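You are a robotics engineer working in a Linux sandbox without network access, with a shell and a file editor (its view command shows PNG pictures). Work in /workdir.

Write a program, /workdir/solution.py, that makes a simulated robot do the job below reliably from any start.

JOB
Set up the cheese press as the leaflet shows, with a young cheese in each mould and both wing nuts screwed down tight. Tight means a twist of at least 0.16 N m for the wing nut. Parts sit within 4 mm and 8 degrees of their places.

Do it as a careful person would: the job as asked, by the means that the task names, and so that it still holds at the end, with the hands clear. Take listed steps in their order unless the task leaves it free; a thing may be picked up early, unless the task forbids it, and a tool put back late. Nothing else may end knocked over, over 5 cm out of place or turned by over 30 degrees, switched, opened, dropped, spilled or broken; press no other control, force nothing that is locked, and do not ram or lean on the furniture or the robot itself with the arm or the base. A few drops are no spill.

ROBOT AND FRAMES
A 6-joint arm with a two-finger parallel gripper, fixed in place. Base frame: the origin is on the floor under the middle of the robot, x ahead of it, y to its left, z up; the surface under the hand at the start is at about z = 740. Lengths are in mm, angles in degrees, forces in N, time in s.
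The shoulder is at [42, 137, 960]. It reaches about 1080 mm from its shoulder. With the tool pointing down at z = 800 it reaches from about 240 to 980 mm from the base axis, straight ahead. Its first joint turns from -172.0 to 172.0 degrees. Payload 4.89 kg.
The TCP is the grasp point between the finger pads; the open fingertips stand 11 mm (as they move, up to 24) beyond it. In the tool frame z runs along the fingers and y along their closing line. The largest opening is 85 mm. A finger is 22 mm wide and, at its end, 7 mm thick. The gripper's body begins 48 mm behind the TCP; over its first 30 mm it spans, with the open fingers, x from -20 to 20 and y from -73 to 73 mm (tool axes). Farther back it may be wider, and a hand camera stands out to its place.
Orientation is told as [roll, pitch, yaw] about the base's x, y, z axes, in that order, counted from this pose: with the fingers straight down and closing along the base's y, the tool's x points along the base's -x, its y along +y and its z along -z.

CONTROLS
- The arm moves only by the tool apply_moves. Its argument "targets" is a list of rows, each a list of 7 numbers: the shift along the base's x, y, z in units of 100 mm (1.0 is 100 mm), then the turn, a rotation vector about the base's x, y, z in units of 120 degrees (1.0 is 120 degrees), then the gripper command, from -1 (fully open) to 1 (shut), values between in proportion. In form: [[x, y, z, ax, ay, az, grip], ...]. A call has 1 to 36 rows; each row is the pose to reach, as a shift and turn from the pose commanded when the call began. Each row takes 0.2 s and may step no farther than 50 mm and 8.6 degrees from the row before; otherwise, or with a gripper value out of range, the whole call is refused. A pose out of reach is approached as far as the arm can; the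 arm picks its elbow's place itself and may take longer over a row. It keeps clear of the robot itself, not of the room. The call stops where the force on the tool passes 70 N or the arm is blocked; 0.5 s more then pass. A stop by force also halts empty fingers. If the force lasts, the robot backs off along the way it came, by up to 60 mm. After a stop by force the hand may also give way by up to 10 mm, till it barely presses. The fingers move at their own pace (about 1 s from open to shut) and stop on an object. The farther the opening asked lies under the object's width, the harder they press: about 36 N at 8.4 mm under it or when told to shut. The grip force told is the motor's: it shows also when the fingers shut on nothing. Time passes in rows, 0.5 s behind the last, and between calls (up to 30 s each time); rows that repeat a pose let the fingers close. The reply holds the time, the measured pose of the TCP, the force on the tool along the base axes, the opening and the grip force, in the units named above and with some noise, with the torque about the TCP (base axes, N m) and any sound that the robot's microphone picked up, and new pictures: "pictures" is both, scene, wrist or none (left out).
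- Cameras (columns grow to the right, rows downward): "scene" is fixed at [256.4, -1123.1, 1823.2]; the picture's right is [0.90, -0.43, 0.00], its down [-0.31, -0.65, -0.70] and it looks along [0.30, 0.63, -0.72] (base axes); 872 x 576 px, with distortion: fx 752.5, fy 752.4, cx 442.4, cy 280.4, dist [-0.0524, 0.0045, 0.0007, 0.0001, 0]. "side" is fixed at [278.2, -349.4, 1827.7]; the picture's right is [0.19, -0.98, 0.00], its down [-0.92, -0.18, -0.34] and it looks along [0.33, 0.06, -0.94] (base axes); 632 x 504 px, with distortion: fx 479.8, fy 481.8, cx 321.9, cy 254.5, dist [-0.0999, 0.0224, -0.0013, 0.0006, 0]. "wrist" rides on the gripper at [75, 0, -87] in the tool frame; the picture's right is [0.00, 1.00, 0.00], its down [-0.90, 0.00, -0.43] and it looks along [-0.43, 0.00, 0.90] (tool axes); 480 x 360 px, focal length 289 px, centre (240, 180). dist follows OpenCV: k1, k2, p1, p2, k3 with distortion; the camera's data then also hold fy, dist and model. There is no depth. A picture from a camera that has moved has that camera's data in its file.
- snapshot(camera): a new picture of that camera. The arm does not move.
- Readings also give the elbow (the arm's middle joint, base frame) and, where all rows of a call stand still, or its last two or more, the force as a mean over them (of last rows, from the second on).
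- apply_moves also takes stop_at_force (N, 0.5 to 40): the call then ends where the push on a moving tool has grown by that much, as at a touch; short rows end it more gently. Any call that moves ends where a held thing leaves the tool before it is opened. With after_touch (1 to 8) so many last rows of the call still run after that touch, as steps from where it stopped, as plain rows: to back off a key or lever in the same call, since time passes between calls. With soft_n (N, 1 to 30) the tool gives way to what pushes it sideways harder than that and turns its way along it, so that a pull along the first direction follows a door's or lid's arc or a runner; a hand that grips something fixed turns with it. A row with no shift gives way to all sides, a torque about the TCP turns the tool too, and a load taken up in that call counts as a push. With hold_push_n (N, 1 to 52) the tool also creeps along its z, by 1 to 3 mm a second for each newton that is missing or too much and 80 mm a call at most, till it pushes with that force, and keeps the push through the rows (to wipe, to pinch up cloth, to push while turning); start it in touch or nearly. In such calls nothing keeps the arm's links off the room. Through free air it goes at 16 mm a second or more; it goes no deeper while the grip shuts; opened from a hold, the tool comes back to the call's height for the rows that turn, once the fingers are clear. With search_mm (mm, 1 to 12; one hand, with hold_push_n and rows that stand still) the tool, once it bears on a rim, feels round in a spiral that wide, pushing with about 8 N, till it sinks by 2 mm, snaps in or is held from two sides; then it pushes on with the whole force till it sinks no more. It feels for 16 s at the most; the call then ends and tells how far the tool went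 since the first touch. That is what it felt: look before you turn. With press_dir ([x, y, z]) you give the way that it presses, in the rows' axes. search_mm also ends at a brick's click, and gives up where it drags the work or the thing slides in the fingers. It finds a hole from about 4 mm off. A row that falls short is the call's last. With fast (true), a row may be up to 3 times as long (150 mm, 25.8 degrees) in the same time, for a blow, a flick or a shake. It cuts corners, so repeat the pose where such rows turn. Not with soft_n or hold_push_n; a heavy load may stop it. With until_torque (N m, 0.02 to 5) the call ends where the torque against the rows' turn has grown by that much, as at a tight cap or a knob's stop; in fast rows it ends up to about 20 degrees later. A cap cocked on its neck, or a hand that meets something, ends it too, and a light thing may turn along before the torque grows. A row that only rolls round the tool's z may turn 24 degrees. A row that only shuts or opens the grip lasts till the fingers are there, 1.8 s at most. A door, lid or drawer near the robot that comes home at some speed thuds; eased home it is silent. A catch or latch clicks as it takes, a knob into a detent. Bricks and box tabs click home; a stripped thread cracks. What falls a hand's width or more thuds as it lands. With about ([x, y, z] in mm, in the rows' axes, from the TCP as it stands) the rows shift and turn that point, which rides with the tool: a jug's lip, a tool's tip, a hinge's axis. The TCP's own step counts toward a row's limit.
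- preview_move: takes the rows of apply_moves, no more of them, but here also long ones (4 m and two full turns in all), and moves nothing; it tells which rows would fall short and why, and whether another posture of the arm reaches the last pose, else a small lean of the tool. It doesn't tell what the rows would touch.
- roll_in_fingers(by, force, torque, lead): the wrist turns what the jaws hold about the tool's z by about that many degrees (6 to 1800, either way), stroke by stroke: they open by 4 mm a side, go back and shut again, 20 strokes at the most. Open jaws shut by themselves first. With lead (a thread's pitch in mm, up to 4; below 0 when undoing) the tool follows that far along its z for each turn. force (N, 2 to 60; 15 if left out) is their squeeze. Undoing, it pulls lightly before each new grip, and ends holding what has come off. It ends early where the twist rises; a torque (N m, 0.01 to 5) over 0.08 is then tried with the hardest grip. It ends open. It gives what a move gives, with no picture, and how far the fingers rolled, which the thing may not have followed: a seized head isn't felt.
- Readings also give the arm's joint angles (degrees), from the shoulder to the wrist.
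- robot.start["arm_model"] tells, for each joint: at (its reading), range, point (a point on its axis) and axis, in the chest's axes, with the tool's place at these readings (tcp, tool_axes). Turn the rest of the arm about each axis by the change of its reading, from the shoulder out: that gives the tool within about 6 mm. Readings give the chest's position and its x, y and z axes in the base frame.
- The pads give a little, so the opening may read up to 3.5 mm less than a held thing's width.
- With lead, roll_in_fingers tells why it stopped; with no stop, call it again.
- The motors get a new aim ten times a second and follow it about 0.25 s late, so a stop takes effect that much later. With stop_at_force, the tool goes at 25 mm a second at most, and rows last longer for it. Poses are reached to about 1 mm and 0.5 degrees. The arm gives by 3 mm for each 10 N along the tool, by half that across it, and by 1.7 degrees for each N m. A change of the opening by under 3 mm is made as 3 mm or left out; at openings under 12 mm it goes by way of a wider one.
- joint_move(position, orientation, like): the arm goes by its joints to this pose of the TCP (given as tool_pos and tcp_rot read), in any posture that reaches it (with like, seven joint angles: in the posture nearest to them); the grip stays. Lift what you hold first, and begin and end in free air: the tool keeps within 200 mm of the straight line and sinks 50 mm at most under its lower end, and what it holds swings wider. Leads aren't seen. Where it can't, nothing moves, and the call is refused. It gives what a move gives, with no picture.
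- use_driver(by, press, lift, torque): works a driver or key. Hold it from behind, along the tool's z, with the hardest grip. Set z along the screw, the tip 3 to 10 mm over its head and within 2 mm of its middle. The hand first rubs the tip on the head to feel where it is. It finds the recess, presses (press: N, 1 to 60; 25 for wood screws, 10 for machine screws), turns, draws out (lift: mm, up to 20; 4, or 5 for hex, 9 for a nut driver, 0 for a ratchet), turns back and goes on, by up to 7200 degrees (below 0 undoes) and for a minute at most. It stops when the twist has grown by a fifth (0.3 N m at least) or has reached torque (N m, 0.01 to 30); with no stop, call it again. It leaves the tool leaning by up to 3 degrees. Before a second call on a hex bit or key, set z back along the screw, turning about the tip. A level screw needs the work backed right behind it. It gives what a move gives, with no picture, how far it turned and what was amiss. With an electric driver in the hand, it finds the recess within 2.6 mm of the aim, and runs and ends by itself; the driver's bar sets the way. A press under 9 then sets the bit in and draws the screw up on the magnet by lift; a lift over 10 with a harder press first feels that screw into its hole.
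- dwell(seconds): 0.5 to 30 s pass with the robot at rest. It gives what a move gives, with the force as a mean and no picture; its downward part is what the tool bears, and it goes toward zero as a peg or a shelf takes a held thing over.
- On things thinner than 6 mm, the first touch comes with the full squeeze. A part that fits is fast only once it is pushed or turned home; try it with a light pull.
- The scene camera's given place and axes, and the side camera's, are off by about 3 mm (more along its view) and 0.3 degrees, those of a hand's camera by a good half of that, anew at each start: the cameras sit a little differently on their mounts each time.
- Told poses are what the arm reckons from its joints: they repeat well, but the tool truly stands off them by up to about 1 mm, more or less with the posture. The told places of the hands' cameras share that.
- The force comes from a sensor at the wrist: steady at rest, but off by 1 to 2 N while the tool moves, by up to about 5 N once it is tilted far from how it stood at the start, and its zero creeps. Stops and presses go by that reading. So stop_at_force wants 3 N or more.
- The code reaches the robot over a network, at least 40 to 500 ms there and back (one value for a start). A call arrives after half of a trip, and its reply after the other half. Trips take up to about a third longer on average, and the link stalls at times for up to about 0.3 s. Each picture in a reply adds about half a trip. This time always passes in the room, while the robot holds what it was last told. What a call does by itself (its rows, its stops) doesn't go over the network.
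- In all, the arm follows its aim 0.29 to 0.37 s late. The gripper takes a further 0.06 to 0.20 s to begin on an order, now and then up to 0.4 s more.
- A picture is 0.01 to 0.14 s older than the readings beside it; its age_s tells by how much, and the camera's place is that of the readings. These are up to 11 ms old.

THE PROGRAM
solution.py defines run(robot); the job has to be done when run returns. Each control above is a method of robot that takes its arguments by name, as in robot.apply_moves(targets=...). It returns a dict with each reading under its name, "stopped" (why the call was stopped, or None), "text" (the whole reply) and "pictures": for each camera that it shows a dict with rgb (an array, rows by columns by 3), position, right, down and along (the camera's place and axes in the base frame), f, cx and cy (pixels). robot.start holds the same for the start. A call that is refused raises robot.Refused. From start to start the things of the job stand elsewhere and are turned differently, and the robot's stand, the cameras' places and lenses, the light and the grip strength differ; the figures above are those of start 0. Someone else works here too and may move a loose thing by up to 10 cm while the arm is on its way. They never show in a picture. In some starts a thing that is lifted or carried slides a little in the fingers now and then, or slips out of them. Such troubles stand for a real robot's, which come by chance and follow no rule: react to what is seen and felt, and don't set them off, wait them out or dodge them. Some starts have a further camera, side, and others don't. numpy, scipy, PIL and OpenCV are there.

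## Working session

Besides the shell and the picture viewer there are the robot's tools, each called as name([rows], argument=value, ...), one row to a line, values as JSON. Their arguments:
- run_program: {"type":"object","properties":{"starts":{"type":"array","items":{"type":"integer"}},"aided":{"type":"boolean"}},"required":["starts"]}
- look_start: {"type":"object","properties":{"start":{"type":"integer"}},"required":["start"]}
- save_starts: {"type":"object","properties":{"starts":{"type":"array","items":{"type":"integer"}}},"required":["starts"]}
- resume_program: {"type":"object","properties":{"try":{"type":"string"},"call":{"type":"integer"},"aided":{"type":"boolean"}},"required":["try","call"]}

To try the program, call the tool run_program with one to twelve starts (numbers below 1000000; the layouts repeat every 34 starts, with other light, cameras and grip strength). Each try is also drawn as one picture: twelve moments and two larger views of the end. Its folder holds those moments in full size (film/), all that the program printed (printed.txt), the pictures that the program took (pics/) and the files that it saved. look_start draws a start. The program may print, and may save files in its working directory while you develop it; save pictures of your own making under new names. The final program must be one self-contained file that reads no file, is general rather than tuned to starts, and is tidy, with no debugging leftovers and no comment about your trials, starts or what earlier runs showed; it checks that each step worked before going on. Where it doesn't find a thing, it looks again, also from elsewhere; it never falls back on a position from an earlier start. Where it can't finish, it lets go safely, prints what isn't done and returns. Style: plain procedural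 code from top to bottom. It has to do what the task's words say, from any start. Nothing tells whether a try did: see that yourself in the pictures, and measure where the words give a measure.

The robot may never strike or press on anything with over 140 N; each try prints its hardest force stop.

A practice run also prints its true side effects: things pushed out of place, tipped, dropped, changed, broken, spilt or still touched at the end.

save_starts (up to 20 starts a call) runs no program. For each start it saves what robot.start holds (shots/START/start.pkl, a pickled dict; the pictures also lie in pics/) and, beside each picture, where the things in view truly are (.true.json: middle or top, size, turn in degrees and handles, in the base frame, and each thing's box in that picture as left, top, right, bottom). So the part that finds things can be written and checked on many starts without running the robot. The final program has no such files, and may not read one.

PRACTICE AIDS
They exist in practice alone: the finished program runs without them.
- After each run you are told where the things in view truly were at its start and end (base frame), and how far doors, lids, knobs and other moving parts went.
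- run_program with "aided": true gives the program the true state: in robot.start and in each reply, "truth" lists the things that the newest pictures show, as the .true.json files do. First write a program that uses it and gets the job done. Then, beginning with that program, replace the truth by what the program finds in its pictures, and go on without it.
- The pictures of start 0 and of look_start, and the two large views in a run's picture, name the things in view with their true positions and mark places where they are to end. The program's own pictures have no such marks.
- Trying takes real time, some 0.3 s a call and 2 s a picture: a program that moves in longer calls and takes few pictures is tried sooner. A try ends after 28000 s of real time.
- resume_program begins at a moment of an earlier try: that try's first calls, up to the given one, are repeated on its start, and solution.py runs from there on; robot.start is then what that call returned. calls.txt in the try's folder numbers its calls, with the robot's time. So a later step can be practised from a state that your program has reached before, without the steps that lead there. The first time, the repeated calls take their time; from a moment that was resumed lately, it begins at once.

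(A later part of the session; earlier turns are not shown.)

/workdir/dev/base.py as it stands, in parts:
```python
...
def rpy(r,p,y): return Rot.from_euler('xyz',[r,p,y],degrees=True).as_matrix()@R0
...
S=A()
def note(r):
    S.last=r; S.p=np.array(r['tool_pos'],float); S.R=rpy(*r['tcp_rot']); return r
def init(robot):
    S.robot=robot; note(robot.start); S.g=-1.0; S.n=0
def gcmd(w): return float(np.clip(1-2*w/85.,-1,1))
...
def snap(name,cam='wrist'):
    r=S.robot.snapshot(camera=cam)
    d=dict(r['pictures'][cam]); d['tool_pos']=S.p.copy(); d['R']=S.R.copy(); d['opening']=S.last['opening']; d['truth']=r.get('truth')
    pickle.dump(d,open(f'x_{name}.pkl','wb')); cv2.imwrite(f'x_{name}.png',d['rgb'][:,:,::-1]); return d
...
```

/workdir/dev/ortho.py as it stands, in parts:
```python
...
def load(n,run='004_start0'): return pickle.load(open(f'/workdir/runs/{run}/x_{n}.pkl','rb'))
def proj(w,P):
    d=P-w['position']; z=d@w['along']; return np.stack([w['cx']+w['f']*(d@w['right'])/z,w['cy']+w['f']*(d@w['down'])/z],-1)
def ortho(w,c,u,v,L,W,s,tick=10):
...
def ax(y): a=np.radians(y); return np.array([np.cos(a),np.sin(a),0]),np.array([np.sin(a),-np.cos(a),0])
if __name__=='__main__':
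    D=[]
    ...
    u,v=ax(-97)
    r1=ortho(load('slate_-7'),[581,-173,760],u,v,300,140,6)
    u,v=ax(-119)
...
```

View /workdir/dev/v.png

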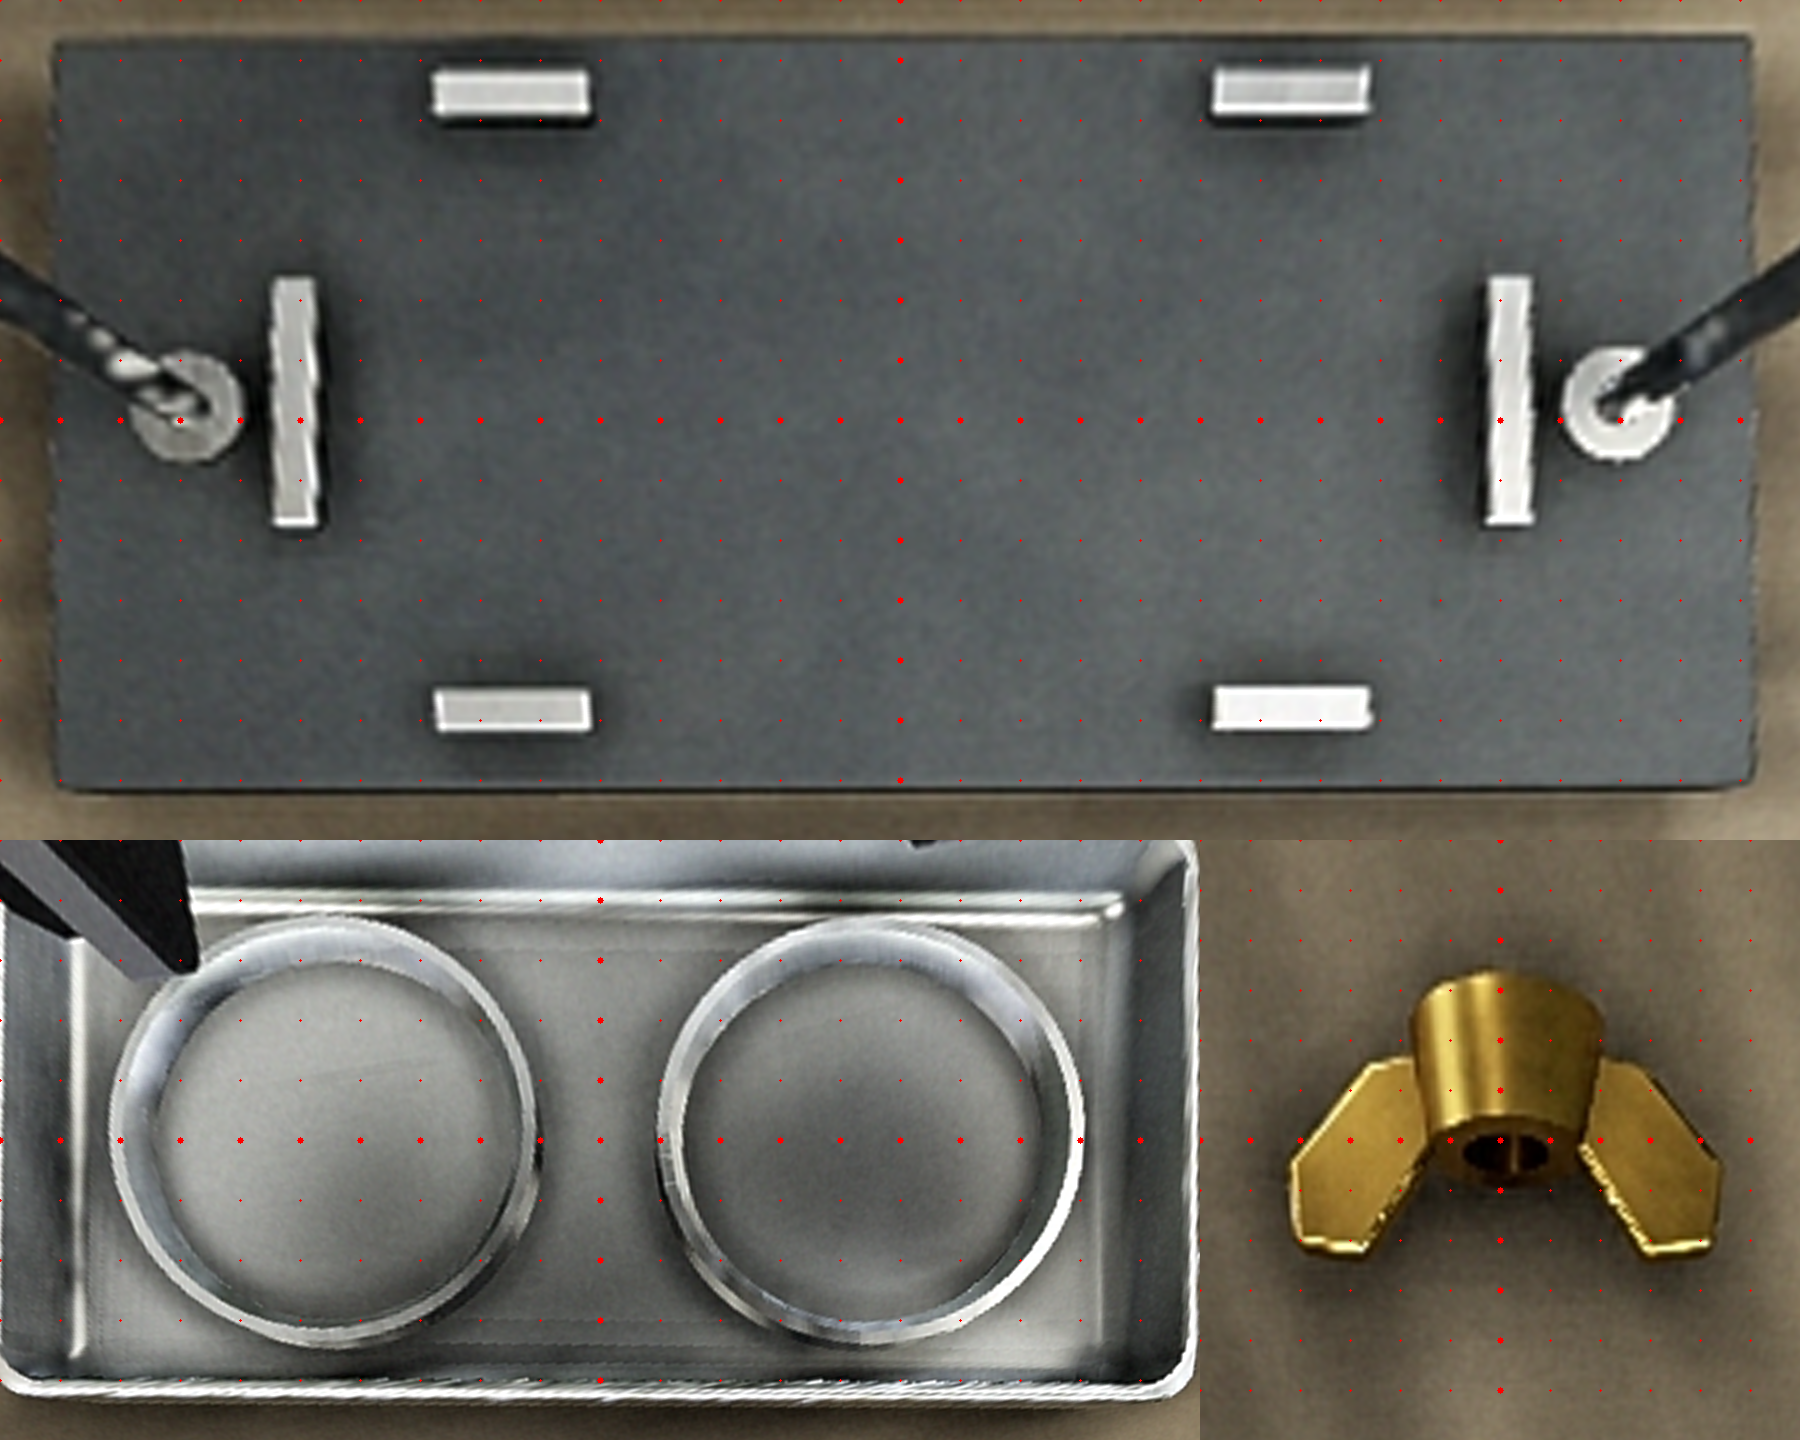

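```bash
cd /workdir; cat > dev/meas.py <<'E'
import sys; sys.path.insert(0,'/workdir/dev')
from ortho import *
from scipy.spatial.transform import Rotation as Rot
from scipy.ndimage import map_coordinates
from scipy.optimize import least_squares
def circ(x,y,z,r,n=40):
    a=np.arange(n)*2*np.pi/n; return np.c_[x+r*np.cos(a),y+r*np.sin(a),np.full(n,z)],np.c_[-np.sin(a),np.cos(a),0*a]
def seg(a,b,n):
    a=np.array(a,float);b=np.array(b,float);t=(np.arange(n)[:,None]+1)/(n+1); return a+(b-a)*t,np.tile((b-a)/np.linalg.norm(b-a),(n,1))
def rect(x,y,z,l,w,n,m,k=0):
    return [seg((x-l/2+k,y+s*w/2,z),(x+l/2-k,y+s*w/2,z),n) for s in(1,-1)]+[seg((x+s*l/2,y-w/2+k,z),(x+s*l/2,y+w/2-k,z),m) for s in(1,-1)]
def cam(w,c):
    R=np.array([w['right'],w['down'],w['along']]).T
    return w['position']+w['R']@c[:3], R@Rot.from_rotvec(c[3:],degrees=True).as_matrix()
def pr(w,c,P):
    p,R=cam(w,c); q=(P-p)@R; return q[:,:2]/q[:,2:]*w['f']+[239.5,179.5]
def edges(w,uv,n,reach):
    s=np.arange(-reach-1,reach+1.01,.5); t=n[:,::-1]*[1,-1]; im=w['rgb'].astype(np.float32)
    g=0
    for k in(-1,0,1):
        q=uv[:,None]+s[None,:,None]*n[:,None]+k*t[:,None]
        g=g+cv2.remap(im,q[...,0].astype(np.float32),q[...,1].astype(np.float32),cv2.INTER_CUBIC)
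    d=np.linalg.norm(g[:,2:]-g[:,:-2],axis=2)/3; s=s[1:-1]
    pk=(d[:,1:-1]>=d[:,2:])&(d[:,1:-1]>=d[:,:-2]); sc=d[:,1:-1]*pk*np.exp(-.5*(s[1:-1]/reach*1.2)**2); i=sc.argmax(1)+1; r=np.arange(len(i))
    a,b,c=d[r,i-1],d[r,i],d[r,i+1]; off=s[i]+.25*(a-c)/np.minimum(a-2*b+c,-1e-6)
    ok=(sc.max(1)>12)&(uv>3).all(1)&(uv<[476,356]).all(1)&~((uv[:,1]>215)&(abs(uv[:,0]-240)>90))
    return off,ok
def fit(names,model,x,free,c=None,reaches=(6,4,3,2,1.5,1.5),show=None):
    W=[load(n) if isinstance(n,str) else n for n in names]; x=dict(x); fc=c is None; c=np.zeros(6) if fc else c
    def pts(x,w):
        R=Rot.from_euler('xyz',[x.get('rx',0),x.get('ry',0),x['yaw']],degrees=True).as_matrix(); o=np.array([x['x'],x['y'],x.get('z',740)])
        L=model(x,R.T@(w['position']-o)); return np.vstack([l[0] for l in L])@R.T+o,np.vstack([l[1] for l in L])@R.T
    for reach in reaches:
        M=[]
        for w in W:
            P,T=pts(x,w); uv=pr(w,c,P); t=pr(w,c,P+T*.1)-uv; t/=np.linalg.norm(t,axis=1)[:,None]; n=t[:,::-1]*[1,-1]
            off,ok=edges(w,uv,n,reach); M.append((uv+n*off[:,None],n,ok))
        def res(v):
            y=dict(x); y.update(zip(free,v)); cc=v[len(free):] if fc else c
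            return np.concatenate([(((pr(w,cc,pts(y,w)[0])-m)*n).sum(1))[ok] for w,(m,n,ok) in zip(W,M)]+([cc/[3,3,3,.5,.5,.5]*.3] if fc else []))
        r=least_squares(res,[x[k] for k in free]+(list(c) if fc else []),loss='cauchy',f_scale=reach/5)
        x.update(zip(free,r.x)); c=r.x[len(free):] if fc else c
    print({k:round(float(x[k]),2) for k in free},np.round(c,2) if fc else '','med',np.median(abs(r.fun)).round(2),len(r.fun))
    if show is not None:
        for w in W:
            uv=pr(w,c,pts(x,w)[0]); k=uv[(uv>0).all(1)&(uv<[480,360]).all(1)]; m=(k.min(0)+k.max(0))/2; h=(k.max(0)-k.min(0)).max()/2+10; s=300/h
            A=np.array([[s,0,300-m[0]*s],[0,s,300-m[1]*s]]); im=cv2.warpAffine(np.ascontiguousarray(w['rgb'][:,:,::-1]),A,(600,600),flags=cv2.INTER_CUBIC)
            for q in uv*s+A[:,2]:
                if abs(q).max()<2000: cv2.circle(im,(int(round(q[0])),int(round(q[1]))),1,(0,0,255),-1)
            show.append(im)
    return x,c
def slate(x,eye):
    L=rect(0,0,x['H'],x['L'],x['W'],30,15,3)
    for s in(1,-1):
        for t in(1,-1): L+=rect(s*x['su'],t*x['sv'],x['sh'],x['sl'],x['sw'],6,2)
        L+=rect(s*x['eu'],0,x['sh'],x['sw'],x['el'],2,8)
        L+=[circ(s*x['ru'],0,x['wh'],x['wr'],16)]
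    return L
def rods(x,eye):
    L=slate(x,eye)
    for s in(1,-1):
        L+=[circ(s*x['ru'],0,x['th'],x['tr'],20)]+sil(s*x['ru'],0,165,186,x['rr'],x['rr'],eye)
    return L
def sil(cx,cy,z0,z1,r0,r1,eye,n=8):
    d=eye[:2]-[cx,cy]; a=np.arctan2(d[1],d[0]); b=np.arccos(np.clip((r0+(r1-r0)*(eye[2]-z0)/(z1-z0))/np.hypot(*d),-1,1))
    return [seg((cx+r0*np.cos(t),cy+r0*np.sin(t),z0),(cx+r1*np.cos(t),cy+r1*np.sin(t),z1),n) for t in(a+b,a-b)]
def half(z,r,eye,n=20):
    a=np.arctan2(eye[1],eye[0])+np.linspace(-1.1,1.1,n); return np.c_[r*np.cos(a),r*np.sin(a),np.full(n,z)],np.c_[-np.sin(a),np.cos(a),0*a]
def save(show,k=3):
    while len(show)%k: show.append(show[0]*0)
    cv2.imwrite('/workdir/dev/v.png',np.vstack([np.hstack(show[i:i+k]) for i in range(0,len(show),k)]))
if __name__=='__main__':
    x=dict(x=581,y=-173,yaw=-97,H=23,L=280,W=124,su=63,sv=50,sh=28,sl=25,sw=7,eu=98,el=40,ru=117,wh=25,wr=9,th=188,tr=3.3,rr=4)
    N=['slate_-97','slate_-7','slate_83','slate_135','slatelow_-7']
    x,c=fit(N,slate,x,['x','y','yaw','H','su','sv','sh','sl','sw','eu','el','ru','wh','wr'])
    show=[]
    N+=[f'rod{s}_{y}' for s in(1,-1) for y in(-97,-7,83)]
    x,c=fit(N,rods,x,['x','y','yaw','H','L','W','su','sv','sh','sl','sw','eu','el','ru','wh','wr','tr','rr'],reaches=(6,5,4,3,2,1.5,1.5),show=show)
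    pickle.dump(c,open('/workdir/dev/c0.pkl','wb'))
    save([show[i] for i in(1,4,6)])
E
python3 dev/meas.py
```

```text
{'x': 581.92, 'y': -174.09, 'yaw': -96.86, 'H': 24.5, 'su': 62.68, 'sv': 49.63, 'sh': 31.48, 'sl': 24.74, 'sw': 6.69, 'eu': 97.85, 'el': 39.73, 'ru': 116.3, 'wh': 28.33, 'wr': 9.09} [ 0.6  -2.15  0.36 -0.22  0.24  0.05] med 0.17 991
{'x': 581.9, 'y': -173.88, 'yaw': -97.05, 'H': 25.87, 'L': 278.78, 'W': 123.54, 'su': 62.57, 'sv': 49.55, 'sh': 32.52, 'sl': 24.67, 'sw': 6.66, 'eu': 97.66, 'el': 39.5, 'ru': 116.02, 'wh': 29.44, 'wr': 9.07, 'tr': 3.08, 'rr': 4.03} [ 0.34 -1.13 -0.33 -0.2   0.04  0.18] med 0.2 2382
```

View /workdir/dev/v.png

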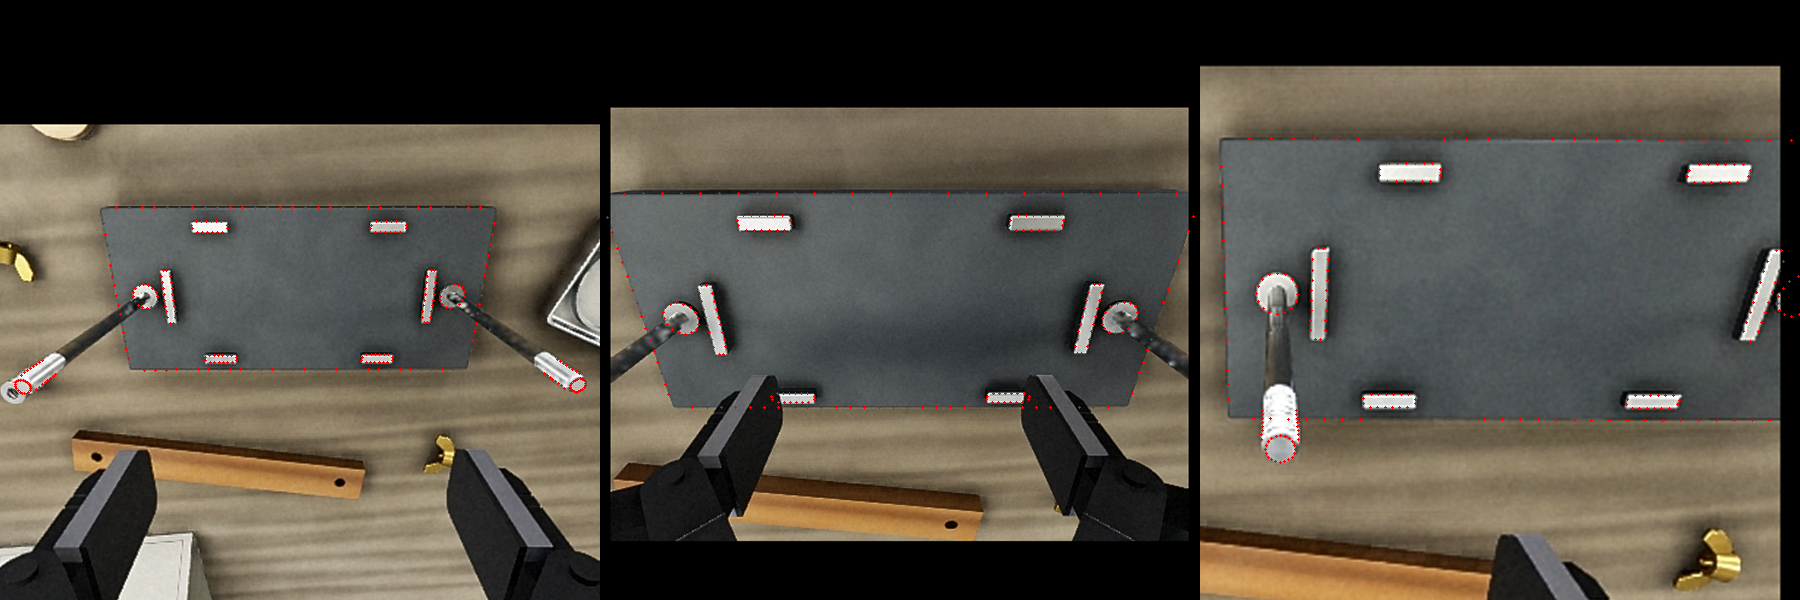

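```bash
cd /workdir; cat > dev/meas2.py <<'E'
from meas import *
c=pickle.load(open('/workdir/dev/c0.pkl','rb')); show=[]
def N(n): return [f'{n}_{y}' for y in(-109,-19,71)]
def go(n,model,x,free,**k):
    s=[]; print(n,end=' '); fit(N(n),model,x,free,c,show=s,**k); return s
show+=go('mould',lambda x,e:[circ(0,0,x['h'],x['ro']),circ(0,0,x['h'],x['ri']),half(0,x['rb'],e),half(x['fl'],x['rf'],-e)]+sil(0,0,0,x['h'],x['rb'],x['ro'],e),dict(x=388.7,y=2.3,yaw=0,h=70,ro=30.5,ri=28,rb=30.5,fl=3,rf=28),['x','y','h','ro','ri','rb','rf'],reaches=(3,3,2,1.5,1.5))[1:2]
show+=go('follower',lambda x,e:[circ(0,0,x['h'],x['rs']),half(x['hd'],x['rd'],e),half(0,x['rd'],e)]+sil(0,0,15,x['h'],x['rs0'],x['rs'],e),dict(x=462.7,y=139.3,yaw=0,h=56,rs=13,rs0=13,hd=10,rd=26),['x','y','h','rs','rs0','hd','rd'])[1:2]
show+=go('cheese',lambda x,e:[half(x['h'],x['rt'],-e),half(1,x['rb'],e)]+sil(0,0,4,36,x['r'],x['r'],e),dict(x=893.7,y=25.3,yaw=0,h=39,rt=25,r=26,rb=25),['x','y','rt','r','rb'])[1:2]
show+=go('spring',lambda x,e:[circ(0,0,x['h'],x['ro']),circ(0,0,x['h'],x['ri']),half(0,x['rb'],e)],dict(x=631.7,y=-418.7,yaw=0,h=32,ro=10,ri=5,rb=10),['x','y','h','ro','ri','rb'])[1:2]
show+=go('bar',lambda x,e:rect(0,0,x['h'],x['L'],x['W'],30,6,1)+[circ(s*x['u'],0,x['h'],x['r'],16) for s in(1,-1)],dict(x=741.7,y=-268.7,yaw=-105,h=16,L=276,W=36,u=116,r=5.5),['x','y','yaw','h','L','W','u','r'],reaches=(4,3,2,1.5,1.5))[1:2]
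show+=go('tray',lambda x,e:rect(0,0,x['h'],x['L'],x['W'],30,15,8)+[circ(s*x['u'],0,x['hr'],x['r']) for s in(1,-1)]+[circ(s*x['u'],0,x['hf'],x['ri']) for s in(1,-1)],dict(x=635.7,y=122.3,yaw=-119,h=19.5,L=186,W=90,u=44,r=34.5,hr=9,hf=2,ri=31.5),['x','y','yaw','h','L','W','u','r','hr','hf','ri'],reaches=(4,3,2,1.5,1.5))
def nut(x,e):
    L=[]
    for s in(1,-1):
        P=[(s*x[f'a{i}'],x['t']*np.sign(e[1]),x[f'b{i}']) for i in range(6)]
        L+=[seg(P[i],P[i+1],4) for i in range(5)]
    return L+sil(0,0,0,x['h'],x['r0'],x['r1'],e)+[half(0,x['r0'],e),half(x['h'],x['r1'],e)]
x=dict(x=755.7+3.7,y=-56.7+10.9,z=749.5,rx=90,yaw=-19,t=1.5,h=13,r0=9.5,r1=7.8)
for i,(a,b) in enumerate([(9.5,4),(13.5,4.5),(21.5,14.5),(20.7,22.5),(14,23),(7.7,13)]): x[f'a{i}']=a;x[f'b{i}']=b
s=[]; x,_=fit(N('nut'),nut,x,['x','y','yaw','z'],c)
fit(N('nut'),nut,x,['x','y','yaw','rx','ry','z','h','r0','r1']+[f'{k}{i}' for i in range(1,5) for k in 'ab'],c,show=s,reaches=(4,3,2,1.5,1.5))
save(show[:5]+[show[6]]+s)
E
cd dev; python3 meas2.py
```

```text
mould {'x': 388.95, 'y': 1.66, 'h': 70.25, 'ro': 30.1, 'ri': 28.38, 'rb': 30.08, 'rf': 27.38}  med 0.25 395
follower {'x': 463.17, 'y': 139.15, 'h': 55.48, 'rs': 13.79, 'rs0': 13.97, 'hd': 0.51, 'rd': 25.75}  med 0.23 283
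cheese {'x': 893.69, 'y': 25.37, 'rt': 24.97, 'r': 25.89, 'rb': 25.0}  med 0.29 163
spring {'x': 631.91, 'y': -418.84, 'h': 32.33, 'ro': 9.92, 'ri': 4.8, 'rb': 8.62}  med 0.34 299
bar {'x': 741.77, 'y': -269.13, 'yaw': -104.69, 'h': 15.86, 'L': 276.45, 'W': 35.94, 'u': 116.39, 'r': 5.12}  med 0.1 244
tray {'x': 636.04, 'y': 122.04, 'yaw': -119.41, 'h': 19.36, 'L': 186.16, 'W': 89.73, 'u': 45.09, 'r': 35.11, 'hr': 10.37, 'hf': 4.67, 'ri': 30.91}  med 0.29 613
{'x': 760.44, 'y': -45.53, 'yaw': -20.34, 'z': 750.64}  med 0.52 272Traceback (most recent call last):
  File "/workdir/dev/meas2.py", line 21, in <module>
    fit(N('nut'),nut,x,['x','y','yaw','rx','ry','z','h','r0','r1']+[f'{k}{i}' for i in range(1,5) for k in 'ab'],c,show=s,reaches=(4,3,2,1.5,1.5))
    ~~~^^^^^^^^^^^^^^^^^^^^^^^^^^^^^^^^^^^^^^^^^^^^^^^^^^^^^^^^^^^^^^^^^^^^^^^^^^^^^^^^^^^^^^^^^^^^^^^^^^^^^^^^^^^^^^^^^^^^^^^^^^^^^^^^^^^^^^^^^^^
  File "/workdir/dev/meas.py", line 41, in fit
    r=least_squares(res,[x[k] for k in free]+(list(c) if fc else []),loss='cauchy',f_scale=reach/5)
                         ~^^^
KeyError: 'ry'
```

View /workdir/dev/v.png

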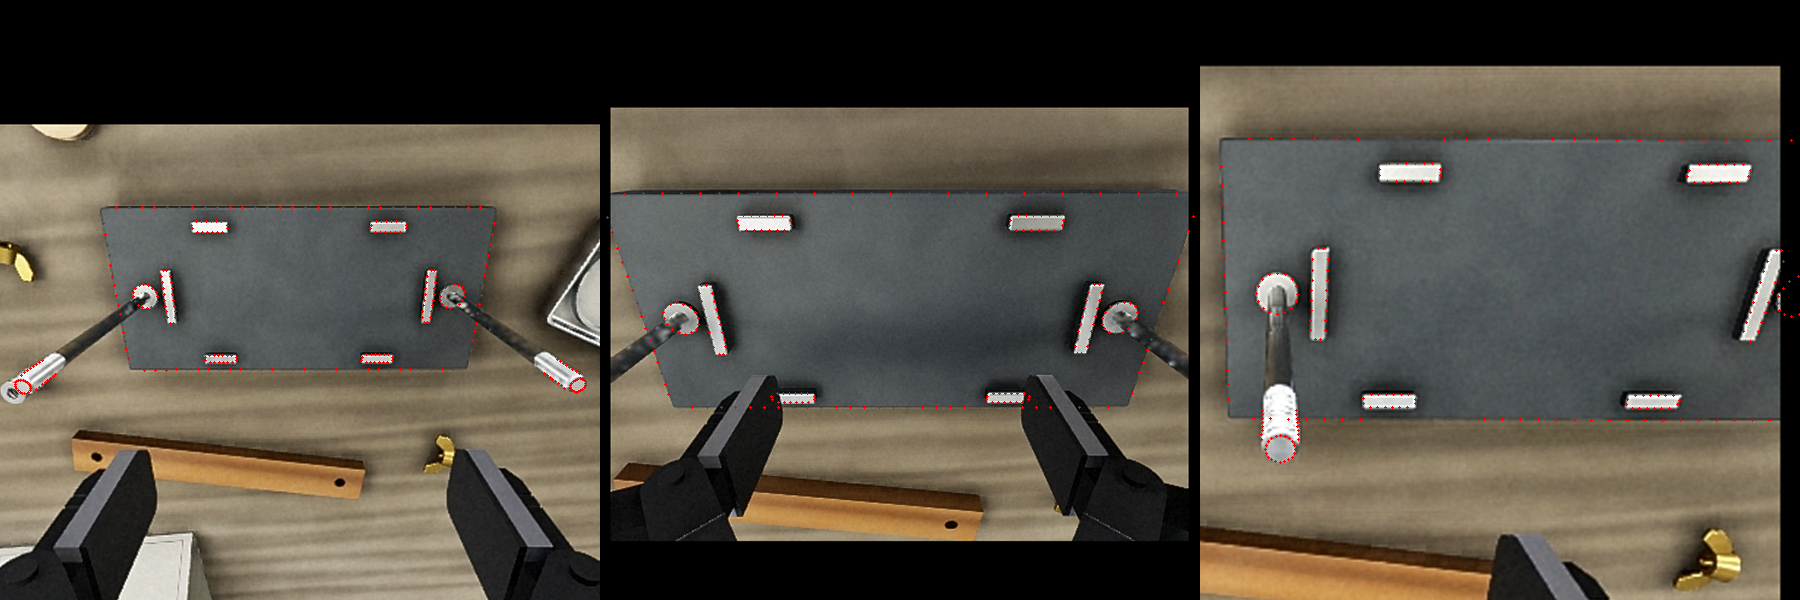

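```bash
cd /workdir/dev; sed -i 's/rx=90,/rx=90,ry=0,/; s/half(x\[.hd.\],x\[.rd.\],e),half(0/circ(0,0,x["hd"],x["rd"]),half(0/; s/hd=10,rd=26),\(.*\))\[1:2\]/hd=11,rd=26),\1,reaches=(3,2,2,1.5))[1:2]/' meas2.py; python3 meas2.py | sed -n '2p;8p'; python3 -c "
import cv2;i=cv2.imread('v.png');cv2.imwrite('v.png',cv2.resize(i,None,fx=.8,fy=.8,interpolation=cv2.INTER_AREA))"
```

```text
follower {'x': 463.17, 'y': 139.14, 'h': 55.48, 'rs': 13.79, 'rs0': 13.94, 'hd': 11.65, 'rd': 25.83}  med 0.29 316
{'x': 760.13, 'y': -45.81, 'yaw': -19.56, 'rx': 89.85, 'ry': -0.07, 'z': 750.18, 'h': 12.14, 'r0': 9.99, 'r1': 7.98, 'a1': 13.1, 'b1': 3.55, 'a2': 21.39, 'b2': 14.08, 'a3': 21.06, 'b3': 21.7, 'a4': 14.13, 'b4': 22.71}  med 0.31 274
```

View /workdir/dev/v.png

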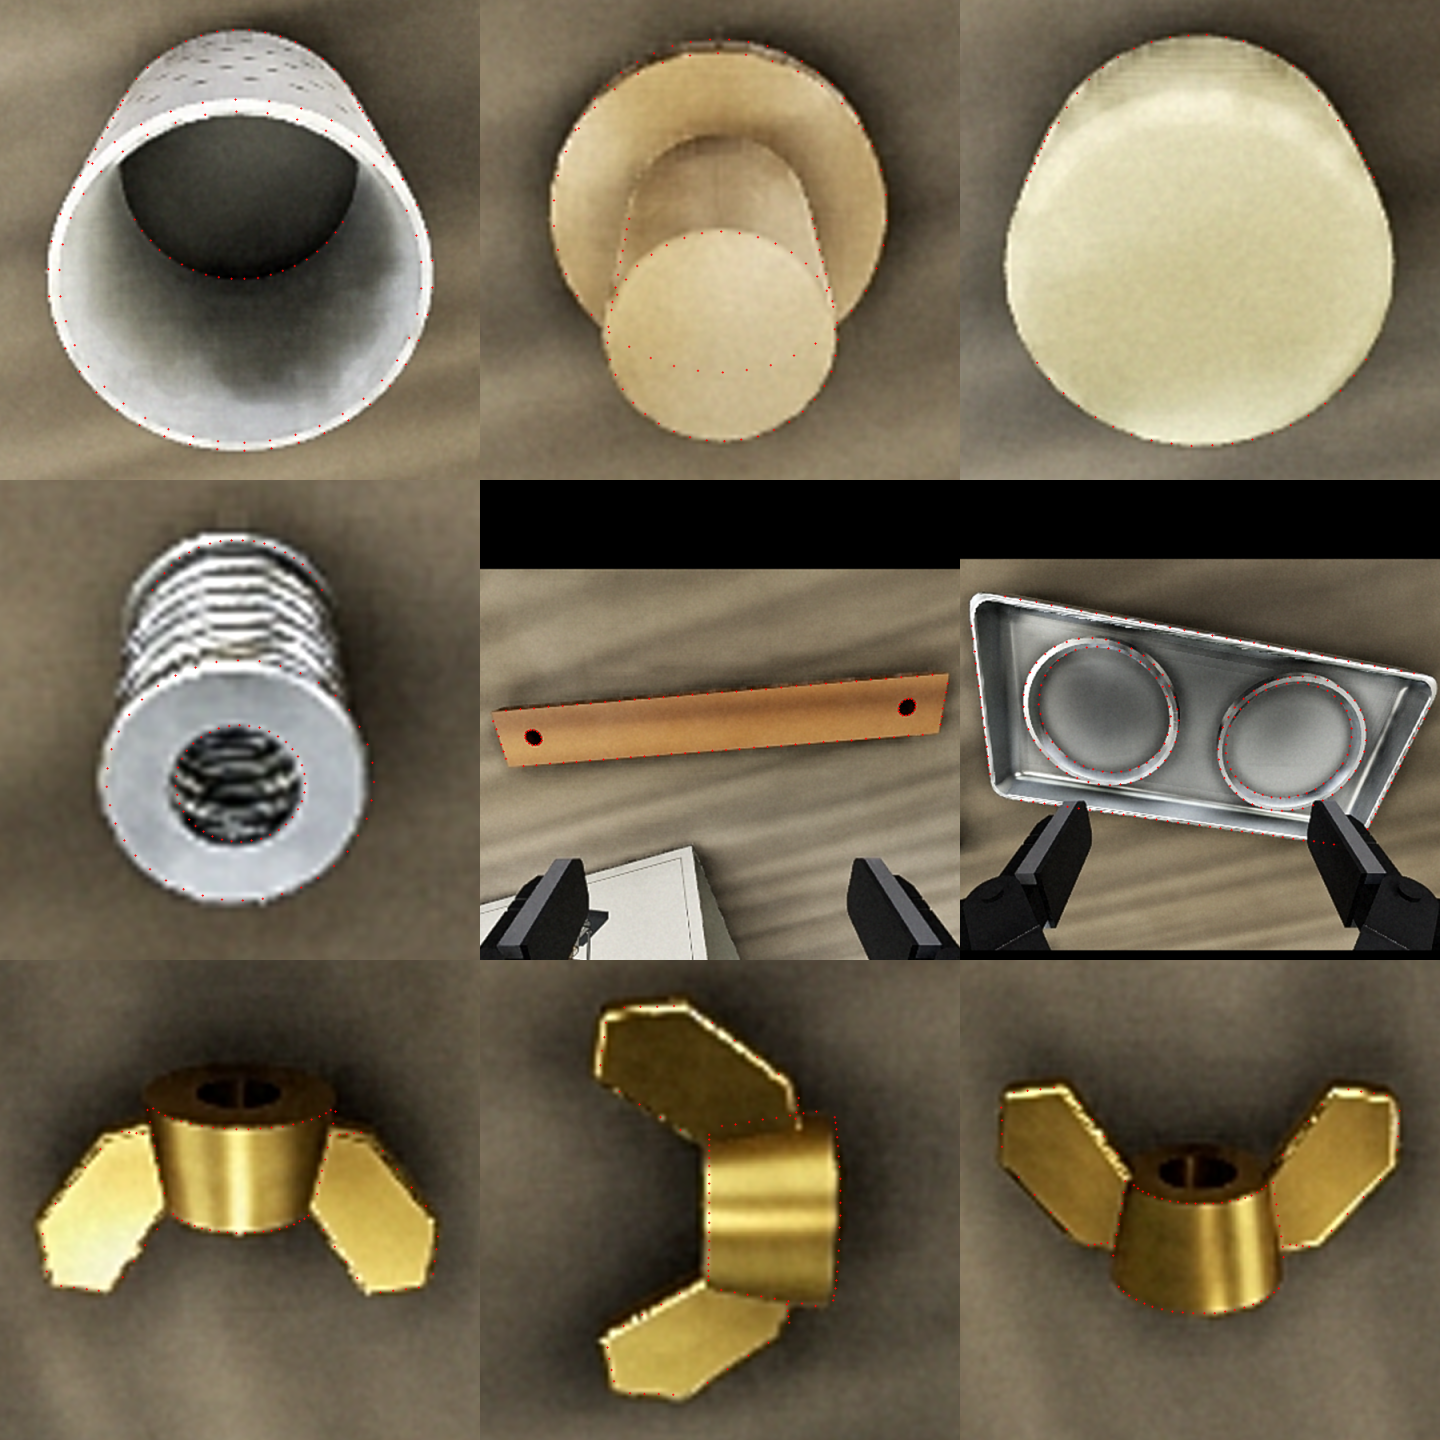

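```bash
cd /workdir; cat >> dev/base.py <<'E'
def tip(w): return float(np.interp(w,[0,19,36,44,55,70.6,85.3],[24.3,24.6,23.2,22.2,20.5,16.6,11.3]))
def err(p,R): return np.array(p)-S.p, Rot.from_matrix(R@S.R.T).as_rotvec(degrees=True)
def exact(p,R,tag=''):
    go(p,R)
    for i in range(4):
        d,a=err(p,R); print('  exact',tag,i,np.round(d,1),np.round(a,1))
        if np.abs(d).max()<.25 and np.abs(a).max()<.15: break
        go(p,R)
def say(t):
    r=S.last; print(t,r['time_s'],r['tool_pos'],r['tcp_rot'],'F',r['contact_force'],'T',r['torque'],'w',r['opening'],r['finger_force'],(r['stopped'] or '')[:60],r.get('sound',''),flush=True)
def grip(w):
    S.g=gcmd(w); note(S.robot.apply_moves(targets=[[0]*6+[S.g]]*3)); say(f' grip {w}')
def turn_to(p,yaw):
    y=S.last['tcp_rot'][2]
    if abs(yaw-y)>150: go((S.p+p)/2,rpy(0,0,(y+yaw)/2))
    go(p,rpy(0,0,yaw))
def rise(z): go([S.p[0],S.p[1],z])
def down(z,f=4):
    go([S.p[0],S.p[1],z],step=3,hold=0,stop_at_force=f); say(' down')
E
cat > dev/e3.py <<'E'
OFF=np.array([.42,-.72])
def P(x,y): return np.array([x,y])-OFF
def U(y): return np.array([np.cos(np.radians(y)),np.sin(np.radians(y))])
def pick(name,c,yaw,z,wo,wg,H=960):
    rise(H); turn_to(np.r_[c,H],yaw); go(np.r_[c,z+45],w=wo); exact(np.r_[c,z+25],rpy(0,0,yaw)); snap(name+'_pre'); down(z); 
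    for w in wg: grip(w)
    snap(name+'_grip'); rise(z+30); say(' lifted'); rise(H); snap(name+'_up')
def place(name,c,yaw,z,above,wo,H=960,over=3):
    turn_to(np.r_[c,H],yaw); go(np.r_[c,z+above+15]); exact(np.r_[c,z+above],rpy(0,0,yaw),name); snap(name+'_over'); say(' over'); down(z-over); print(' want',z); snap(name+'_in'); grip(wo); rise(z+above+20); snap(name+'_left')
def run(robot):
    init(robot)
    sc=P(581.9,-173.9); sy=-97.05; u=U(sy); v=U(sy+90)
    ty=-119.4; z=746.5+tip(1)
    pick('tray',P(636.04,122.04)+44.3*U(ty+90),ty,z,20,[0],1000)
    place('tray',sc+44.3*v,sy,z+25.5,14,14,1000)
    z=810-25+tip(60)
    for c,s in((P(388.95,1.66),1),(P(534.9,-489.9),-1)):
        y=sy if s>0 else sy+180
        pick(f'mould{s}',c,-60 if s>0 else 45,z,78,[57],1040); place(f'mould{s}',sc+45*s*u,y,z+28,14,70,1040)
    z=780-17+tip(52)
    for c,s,ws in((P(893.7,25.4),1,[53,60,52,60,51,60,50]),(P(596.9,-595.9),-1,[49])):
        y=sy if s>0 else sy+180
        pick(f'cheese{s}',c,0,z,70,ws,1000); place(f'cheese{s}',sc+45*s*u,y,840+tip(52),28,62,1000,over=0)
    z=796-20+tip(28)
    for c,s in((P(463.17,139.14),1),(P(432.9,-317.9),-1)):
        y=sy if s>0 else sy+180
        pick(f'foll{s}',c,0,z,50,[0],1020); place(f'foll{s}',sc+45*s*u,y,z+71,34,38,1020,over=5)
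    z=743+tip(36)
    pick('bar',P(741.77,-269.13),-104.69,z,60,[0],990); place('bar',sc,sy,z+127,66,50,990,over=5)
    z=772-18+tip(20)
    for c,s in((P(421.9,-122.9),1),(P(631.9,-418.85),-1)):
        pick(f'spring{s}',c,0,z,45,[14],1000); place(f'spring{s}',sc+116*s*u,sy+90,z+143,50,32,1000,over=5)
    rise(1000)
    yaw=-19.56; n=np.r_[U(yaw-90),0]; sp=np.r_[U(yaw),0]; o=np.r_[P(760.13,-45.81),749.6]; w=o+n*18
    def tilt(body,deg,y):
        z=-np.sin(np.radians(deg))*body-np.cos(np.radians(deg))*np.array([0,0,1.]); return np.array([np.cross(y,z),y,z]).T
    R=tilt(n,30,sp); print('cam side',R[:,0])
    R=tilt(n,30,-sp) if R[2,0]>0 else R
    p=w-R[:,2]*(tip(44)-5)+R[:,0]*4
    print('low corner',(p+R[:,2]*tip(44)+R[:,0]*11)[2])
    go(np.r_[p[:2],1000],R,w=60); go(p+[0,0,50]); exact(p+[0,0,20],R); snap('nut_pre'); down(p[2]); grip(0); snap('nut_grip'); rise(p[2]+30); snap('nut_up')
    M=np.linalg.inv(np.r_[np.c_[R,p],[[0,0,0,1]]])@np.r_[np.c_[np.array([sp,np.cross(n,sp),n]).T,o],[[0,0,0,1]]]
    rise(1000); best=None
    for a in range(0,360,10):
        N=np.eye(4); N[:3,:3]=Rot.from_euler('z',a,degrees=True).as_matrix(); N[:3,3]=[640,180,740]; G=N@np.linalg.inv(M)
        d=Rot.from_matrix(G[:3,:3]@R.T).magnitude()
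        if best is None or d<best[0]: best=(d,a,G)
    G=best[2]; print(best)
    go(np.r_[G[:2,3],1000]); go(S.p,G[:3,:3]); go(G[:3,3]+[0,0,30]); exact(G[:3,3]+[0,0,10],G[:3,:3]); snap('nut_over'); down(G[2,3]-2,3); grip(60); snap('nut_left'); rise(G[2,3]+60)
    go([640,180,880],rpy(0,0,0))
    for y in(-90,0,90):
        R=rpy(0,0,y); go(np.array([640,180,800])-R[:,0]*20,R,hold=2); snap(f'nutup_{y}')
    rise(1000); say('end')
E
cat dev/base.py dev/e3.py > solution.py
```

```text
(no output)
```

run_program(starts=[0], aided=true)

```text
start 0: the program ran to its end; ended at 434 s after 322 calls; force stops 0; side effects: none; picture: runs/005_start0/film.png
truly, at the start (base frame, mm): cheese press slate middle [581.0, -173.0, 834.0], turned -97.0 degrees; whey tray middle [635.0, 123.0, 750.0], turned -119.0 degrees; cheese mould middle [388.0, 3.0, 775.0], turned 64.0 degrees; young cheese middle [893.0, 26.0, 760.0], turned -47.0 degrees; beech follower middle [462.0, 140.0, 768.0], turned -154.0 degrees; press spring middle [421.0, -122.0, 756.0], turned 176.0 degrees; cheese mould middle [534.0, -489.0, 775.0], turned -130.0 degrees; young cheese middle [596.0, -595.0, 760.0], turned 113.0 degrees; beech follower middle [432.0, -317.0, 768.0], turned -32.0 degrees; press spring middle [631.0, -418.0, 756.0], turned -22.0 degrees; oak press bar middle [741.0, -268.0, 748.0], turned -105.0 degrees; wing nut middle [755.0, -56.0, 749.0], turned -19.0 degrees; wing nut middle [530.0, -394.0, 749.0], turned 63.0 degrees
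truly, at the end (base frame, mm): cheese press slate middle [581.0, -173.0, 834.0], turned -97.0 degrees; whey tray middle [581.0, -173.0, 776.0], turned -98.0 degrees; cheese mould middle [576.0, -217.0, 805.0], turned 27.0 degrees; young cheese middle [893.0, 27.0, 760.0], turned -46.0 degrees; beech follower middle [576.0, -217.0, 802.0], turned 111.0 degrees; press spring middle [567.0, -288.0, 889.0], turned 165.0 degrees; cheese mould middle [587.0, -128.0, 805.0], turned -92.0 degrees; young cheese middle [586.0, -128.0, 794.0], turned -171.0 degrees; beech follower middle [587.0, -128.0, 842.0], turned 51.0 degrees; press spring middle [596.0, -58.0, 910.0], turned -23.0 degrees; oak press bar middle [582.0, -173.0, 875.0], turned -97.0 degrees; wing nut middle [741.0, -37.0, 749.0], turned -15.0 degrees; wing nut middle [530.0, -394.0, 749.0], turned 63.0 degrees
2, -7.0] F [0.0, 0.2, 0.1] T [-0.04, -0.01, 0.02] w 32.0 0.0  
  exact  0 [-0.3 -0.   0. ] [0.  0.1 0. ]
  exact  1 [-0.4 -0.  -0.2] [-0.2 -0.3  0. ]
  exact  2 [-0.3 -0.  -0.2] [0.  0.1 0. ]
  exact  3 [-0.3 -0.  -0.2] [0.  0.1 0. ]
 down 358.3 [630.7, -418.3, 779.2] [-0.4, 0.1, 0.0] F [0.2, 0.2, 0.4] T [-0.01, 0.02, 0.01] w 44.6 0.0  
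 grip 14 360.9 [630.6, -418.3, 779.2] [-0.4, 0.1, 0.0] F [0.1, 0.2, 0.4] T [0.0, -0.01, 0.0] w 18.4 17.1  
 lifted 362.1 [630.5, -418.2, 807.9] [-0.4, 0.2, 0.0] F [0.2, -0.3, -0.4] T [0.04, 0.01, 0.0] w 18.4 17.7  
  exact spring-1 0 [ 0.  -0.6  0.5] [-0.2  0.1 -0.1]
  exact spring-1 1 [0.4 0.3 0.4] [ 0.3 -0.1  0. ]
  exact spring-1 2 [ 0.  -0.5 -0.6] [-0.2  0.1  0. ]
  exact spring-1 3 [0.4 0.2 0.1] [ 0.3 -0.1  0. ]
 over 373.8 [596.2, -58.0, 972.2] [0.2, -0.1, -7.1] F [-0.3, 0.5, -0.3] T [-0.08, -0.06, 0.01] w 18.4 17.0  
 down 375.3 [596.4, -58.1, 965.9] [0.2, -0.1, -7.1] F [0.5, 0.4, 0.1] T [-0.05, 0.05, 0.01] w 18.4 17.7 stopped in row 4: the force on the tool changed by as much a 
 want 921.5176470588235
 grip 32 377.1 [596.4, -58.1, 966.0] [0.2, -0.1, -7.1] F [0.4, 0.3, 0.3] T [-0.03, 0.05, 0.01] w 32.0 0.0  
cam side [0.28993994 0.8160483  0.5       ]
low corner 737.7698729810778
  exact  0 [ 0.2 -0.  -0.1] [ 0.2  0.1 -0.1]
  exact  1 [ 0.1 -0.1 -0. ] [-0.  -0.4 -0.1]
  exact  2 [-0.5  0.6 -0.1] [-0.3  0.3 -0.1]
  exact  3 [ 0.2  0.1 -0. ] [ 0.2  0.1 -0.1]
 down 392.5 [752.6, -74.5, 770.5] [-0.7, -29.8, 70.5] F [0.6, -0.2, 0.7] T [-0.05, 0.03, 0.06] w 60.1 0.0  
 grip 0 394.9 [752.7, -74.2, 770.3] [-0.9, -29.7, 70.5] F [1.1, -0.5, 0.6] T [0.0, 0.07, 0.1] w 0.0 25.5  
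(1.5708110702055582, 340, array([[-1.71010072e-01, -9.39692621e-01, -2.96198133e-01,
         6.44410568e+02],
       [-4.69846310e-01,  3.42020143e-01, -8.13797681e-01,
         1.92117935e+02],
       [ 8.66025404e-01, -7.13921892e-18, -5.00000000e-01,
         7.70064102e+02],
       [ 0.00000000e+00,  0.00000000e+00,  0.00000000e+00,
         1.00000000e+00]]))
  exact  0 [ 0.4  0.2 -0. ] [-0.2 -0.2  0. ]
  exact  1 [ 0.4  0.2 -0.2] [-0.2 -0.2 -0.1]
  exact  2 [-0.6 -0.2 -0. ] [0.5 0.  0.1]
  exact  3 [-0.6 -0.1 -0.1] [ 0.   0.3 -0. ]
 down 413.7 [643.6, 191.6, 768.4] [0.4, 59.9, 70.4] F [0.3, 2.5, -0.8] T [-0.24, 0.06, 0.05] w 0.0 27.0  
 grip 60 415.8 [643.6, 191.6, 768.3] [0.4, 59.9, 70.4] F [0.5, 2.3, -0.7] T [-0.22, 0.07, 0.03] w 60.5 0.1  
end 434.2 [639.3, 199.8, 1000.0] [0.2, -0.1, 90.1] F [0.4, 0.1, -0.3] T [-0.01, 0.04, 0.02] w 60.5 0.1
```

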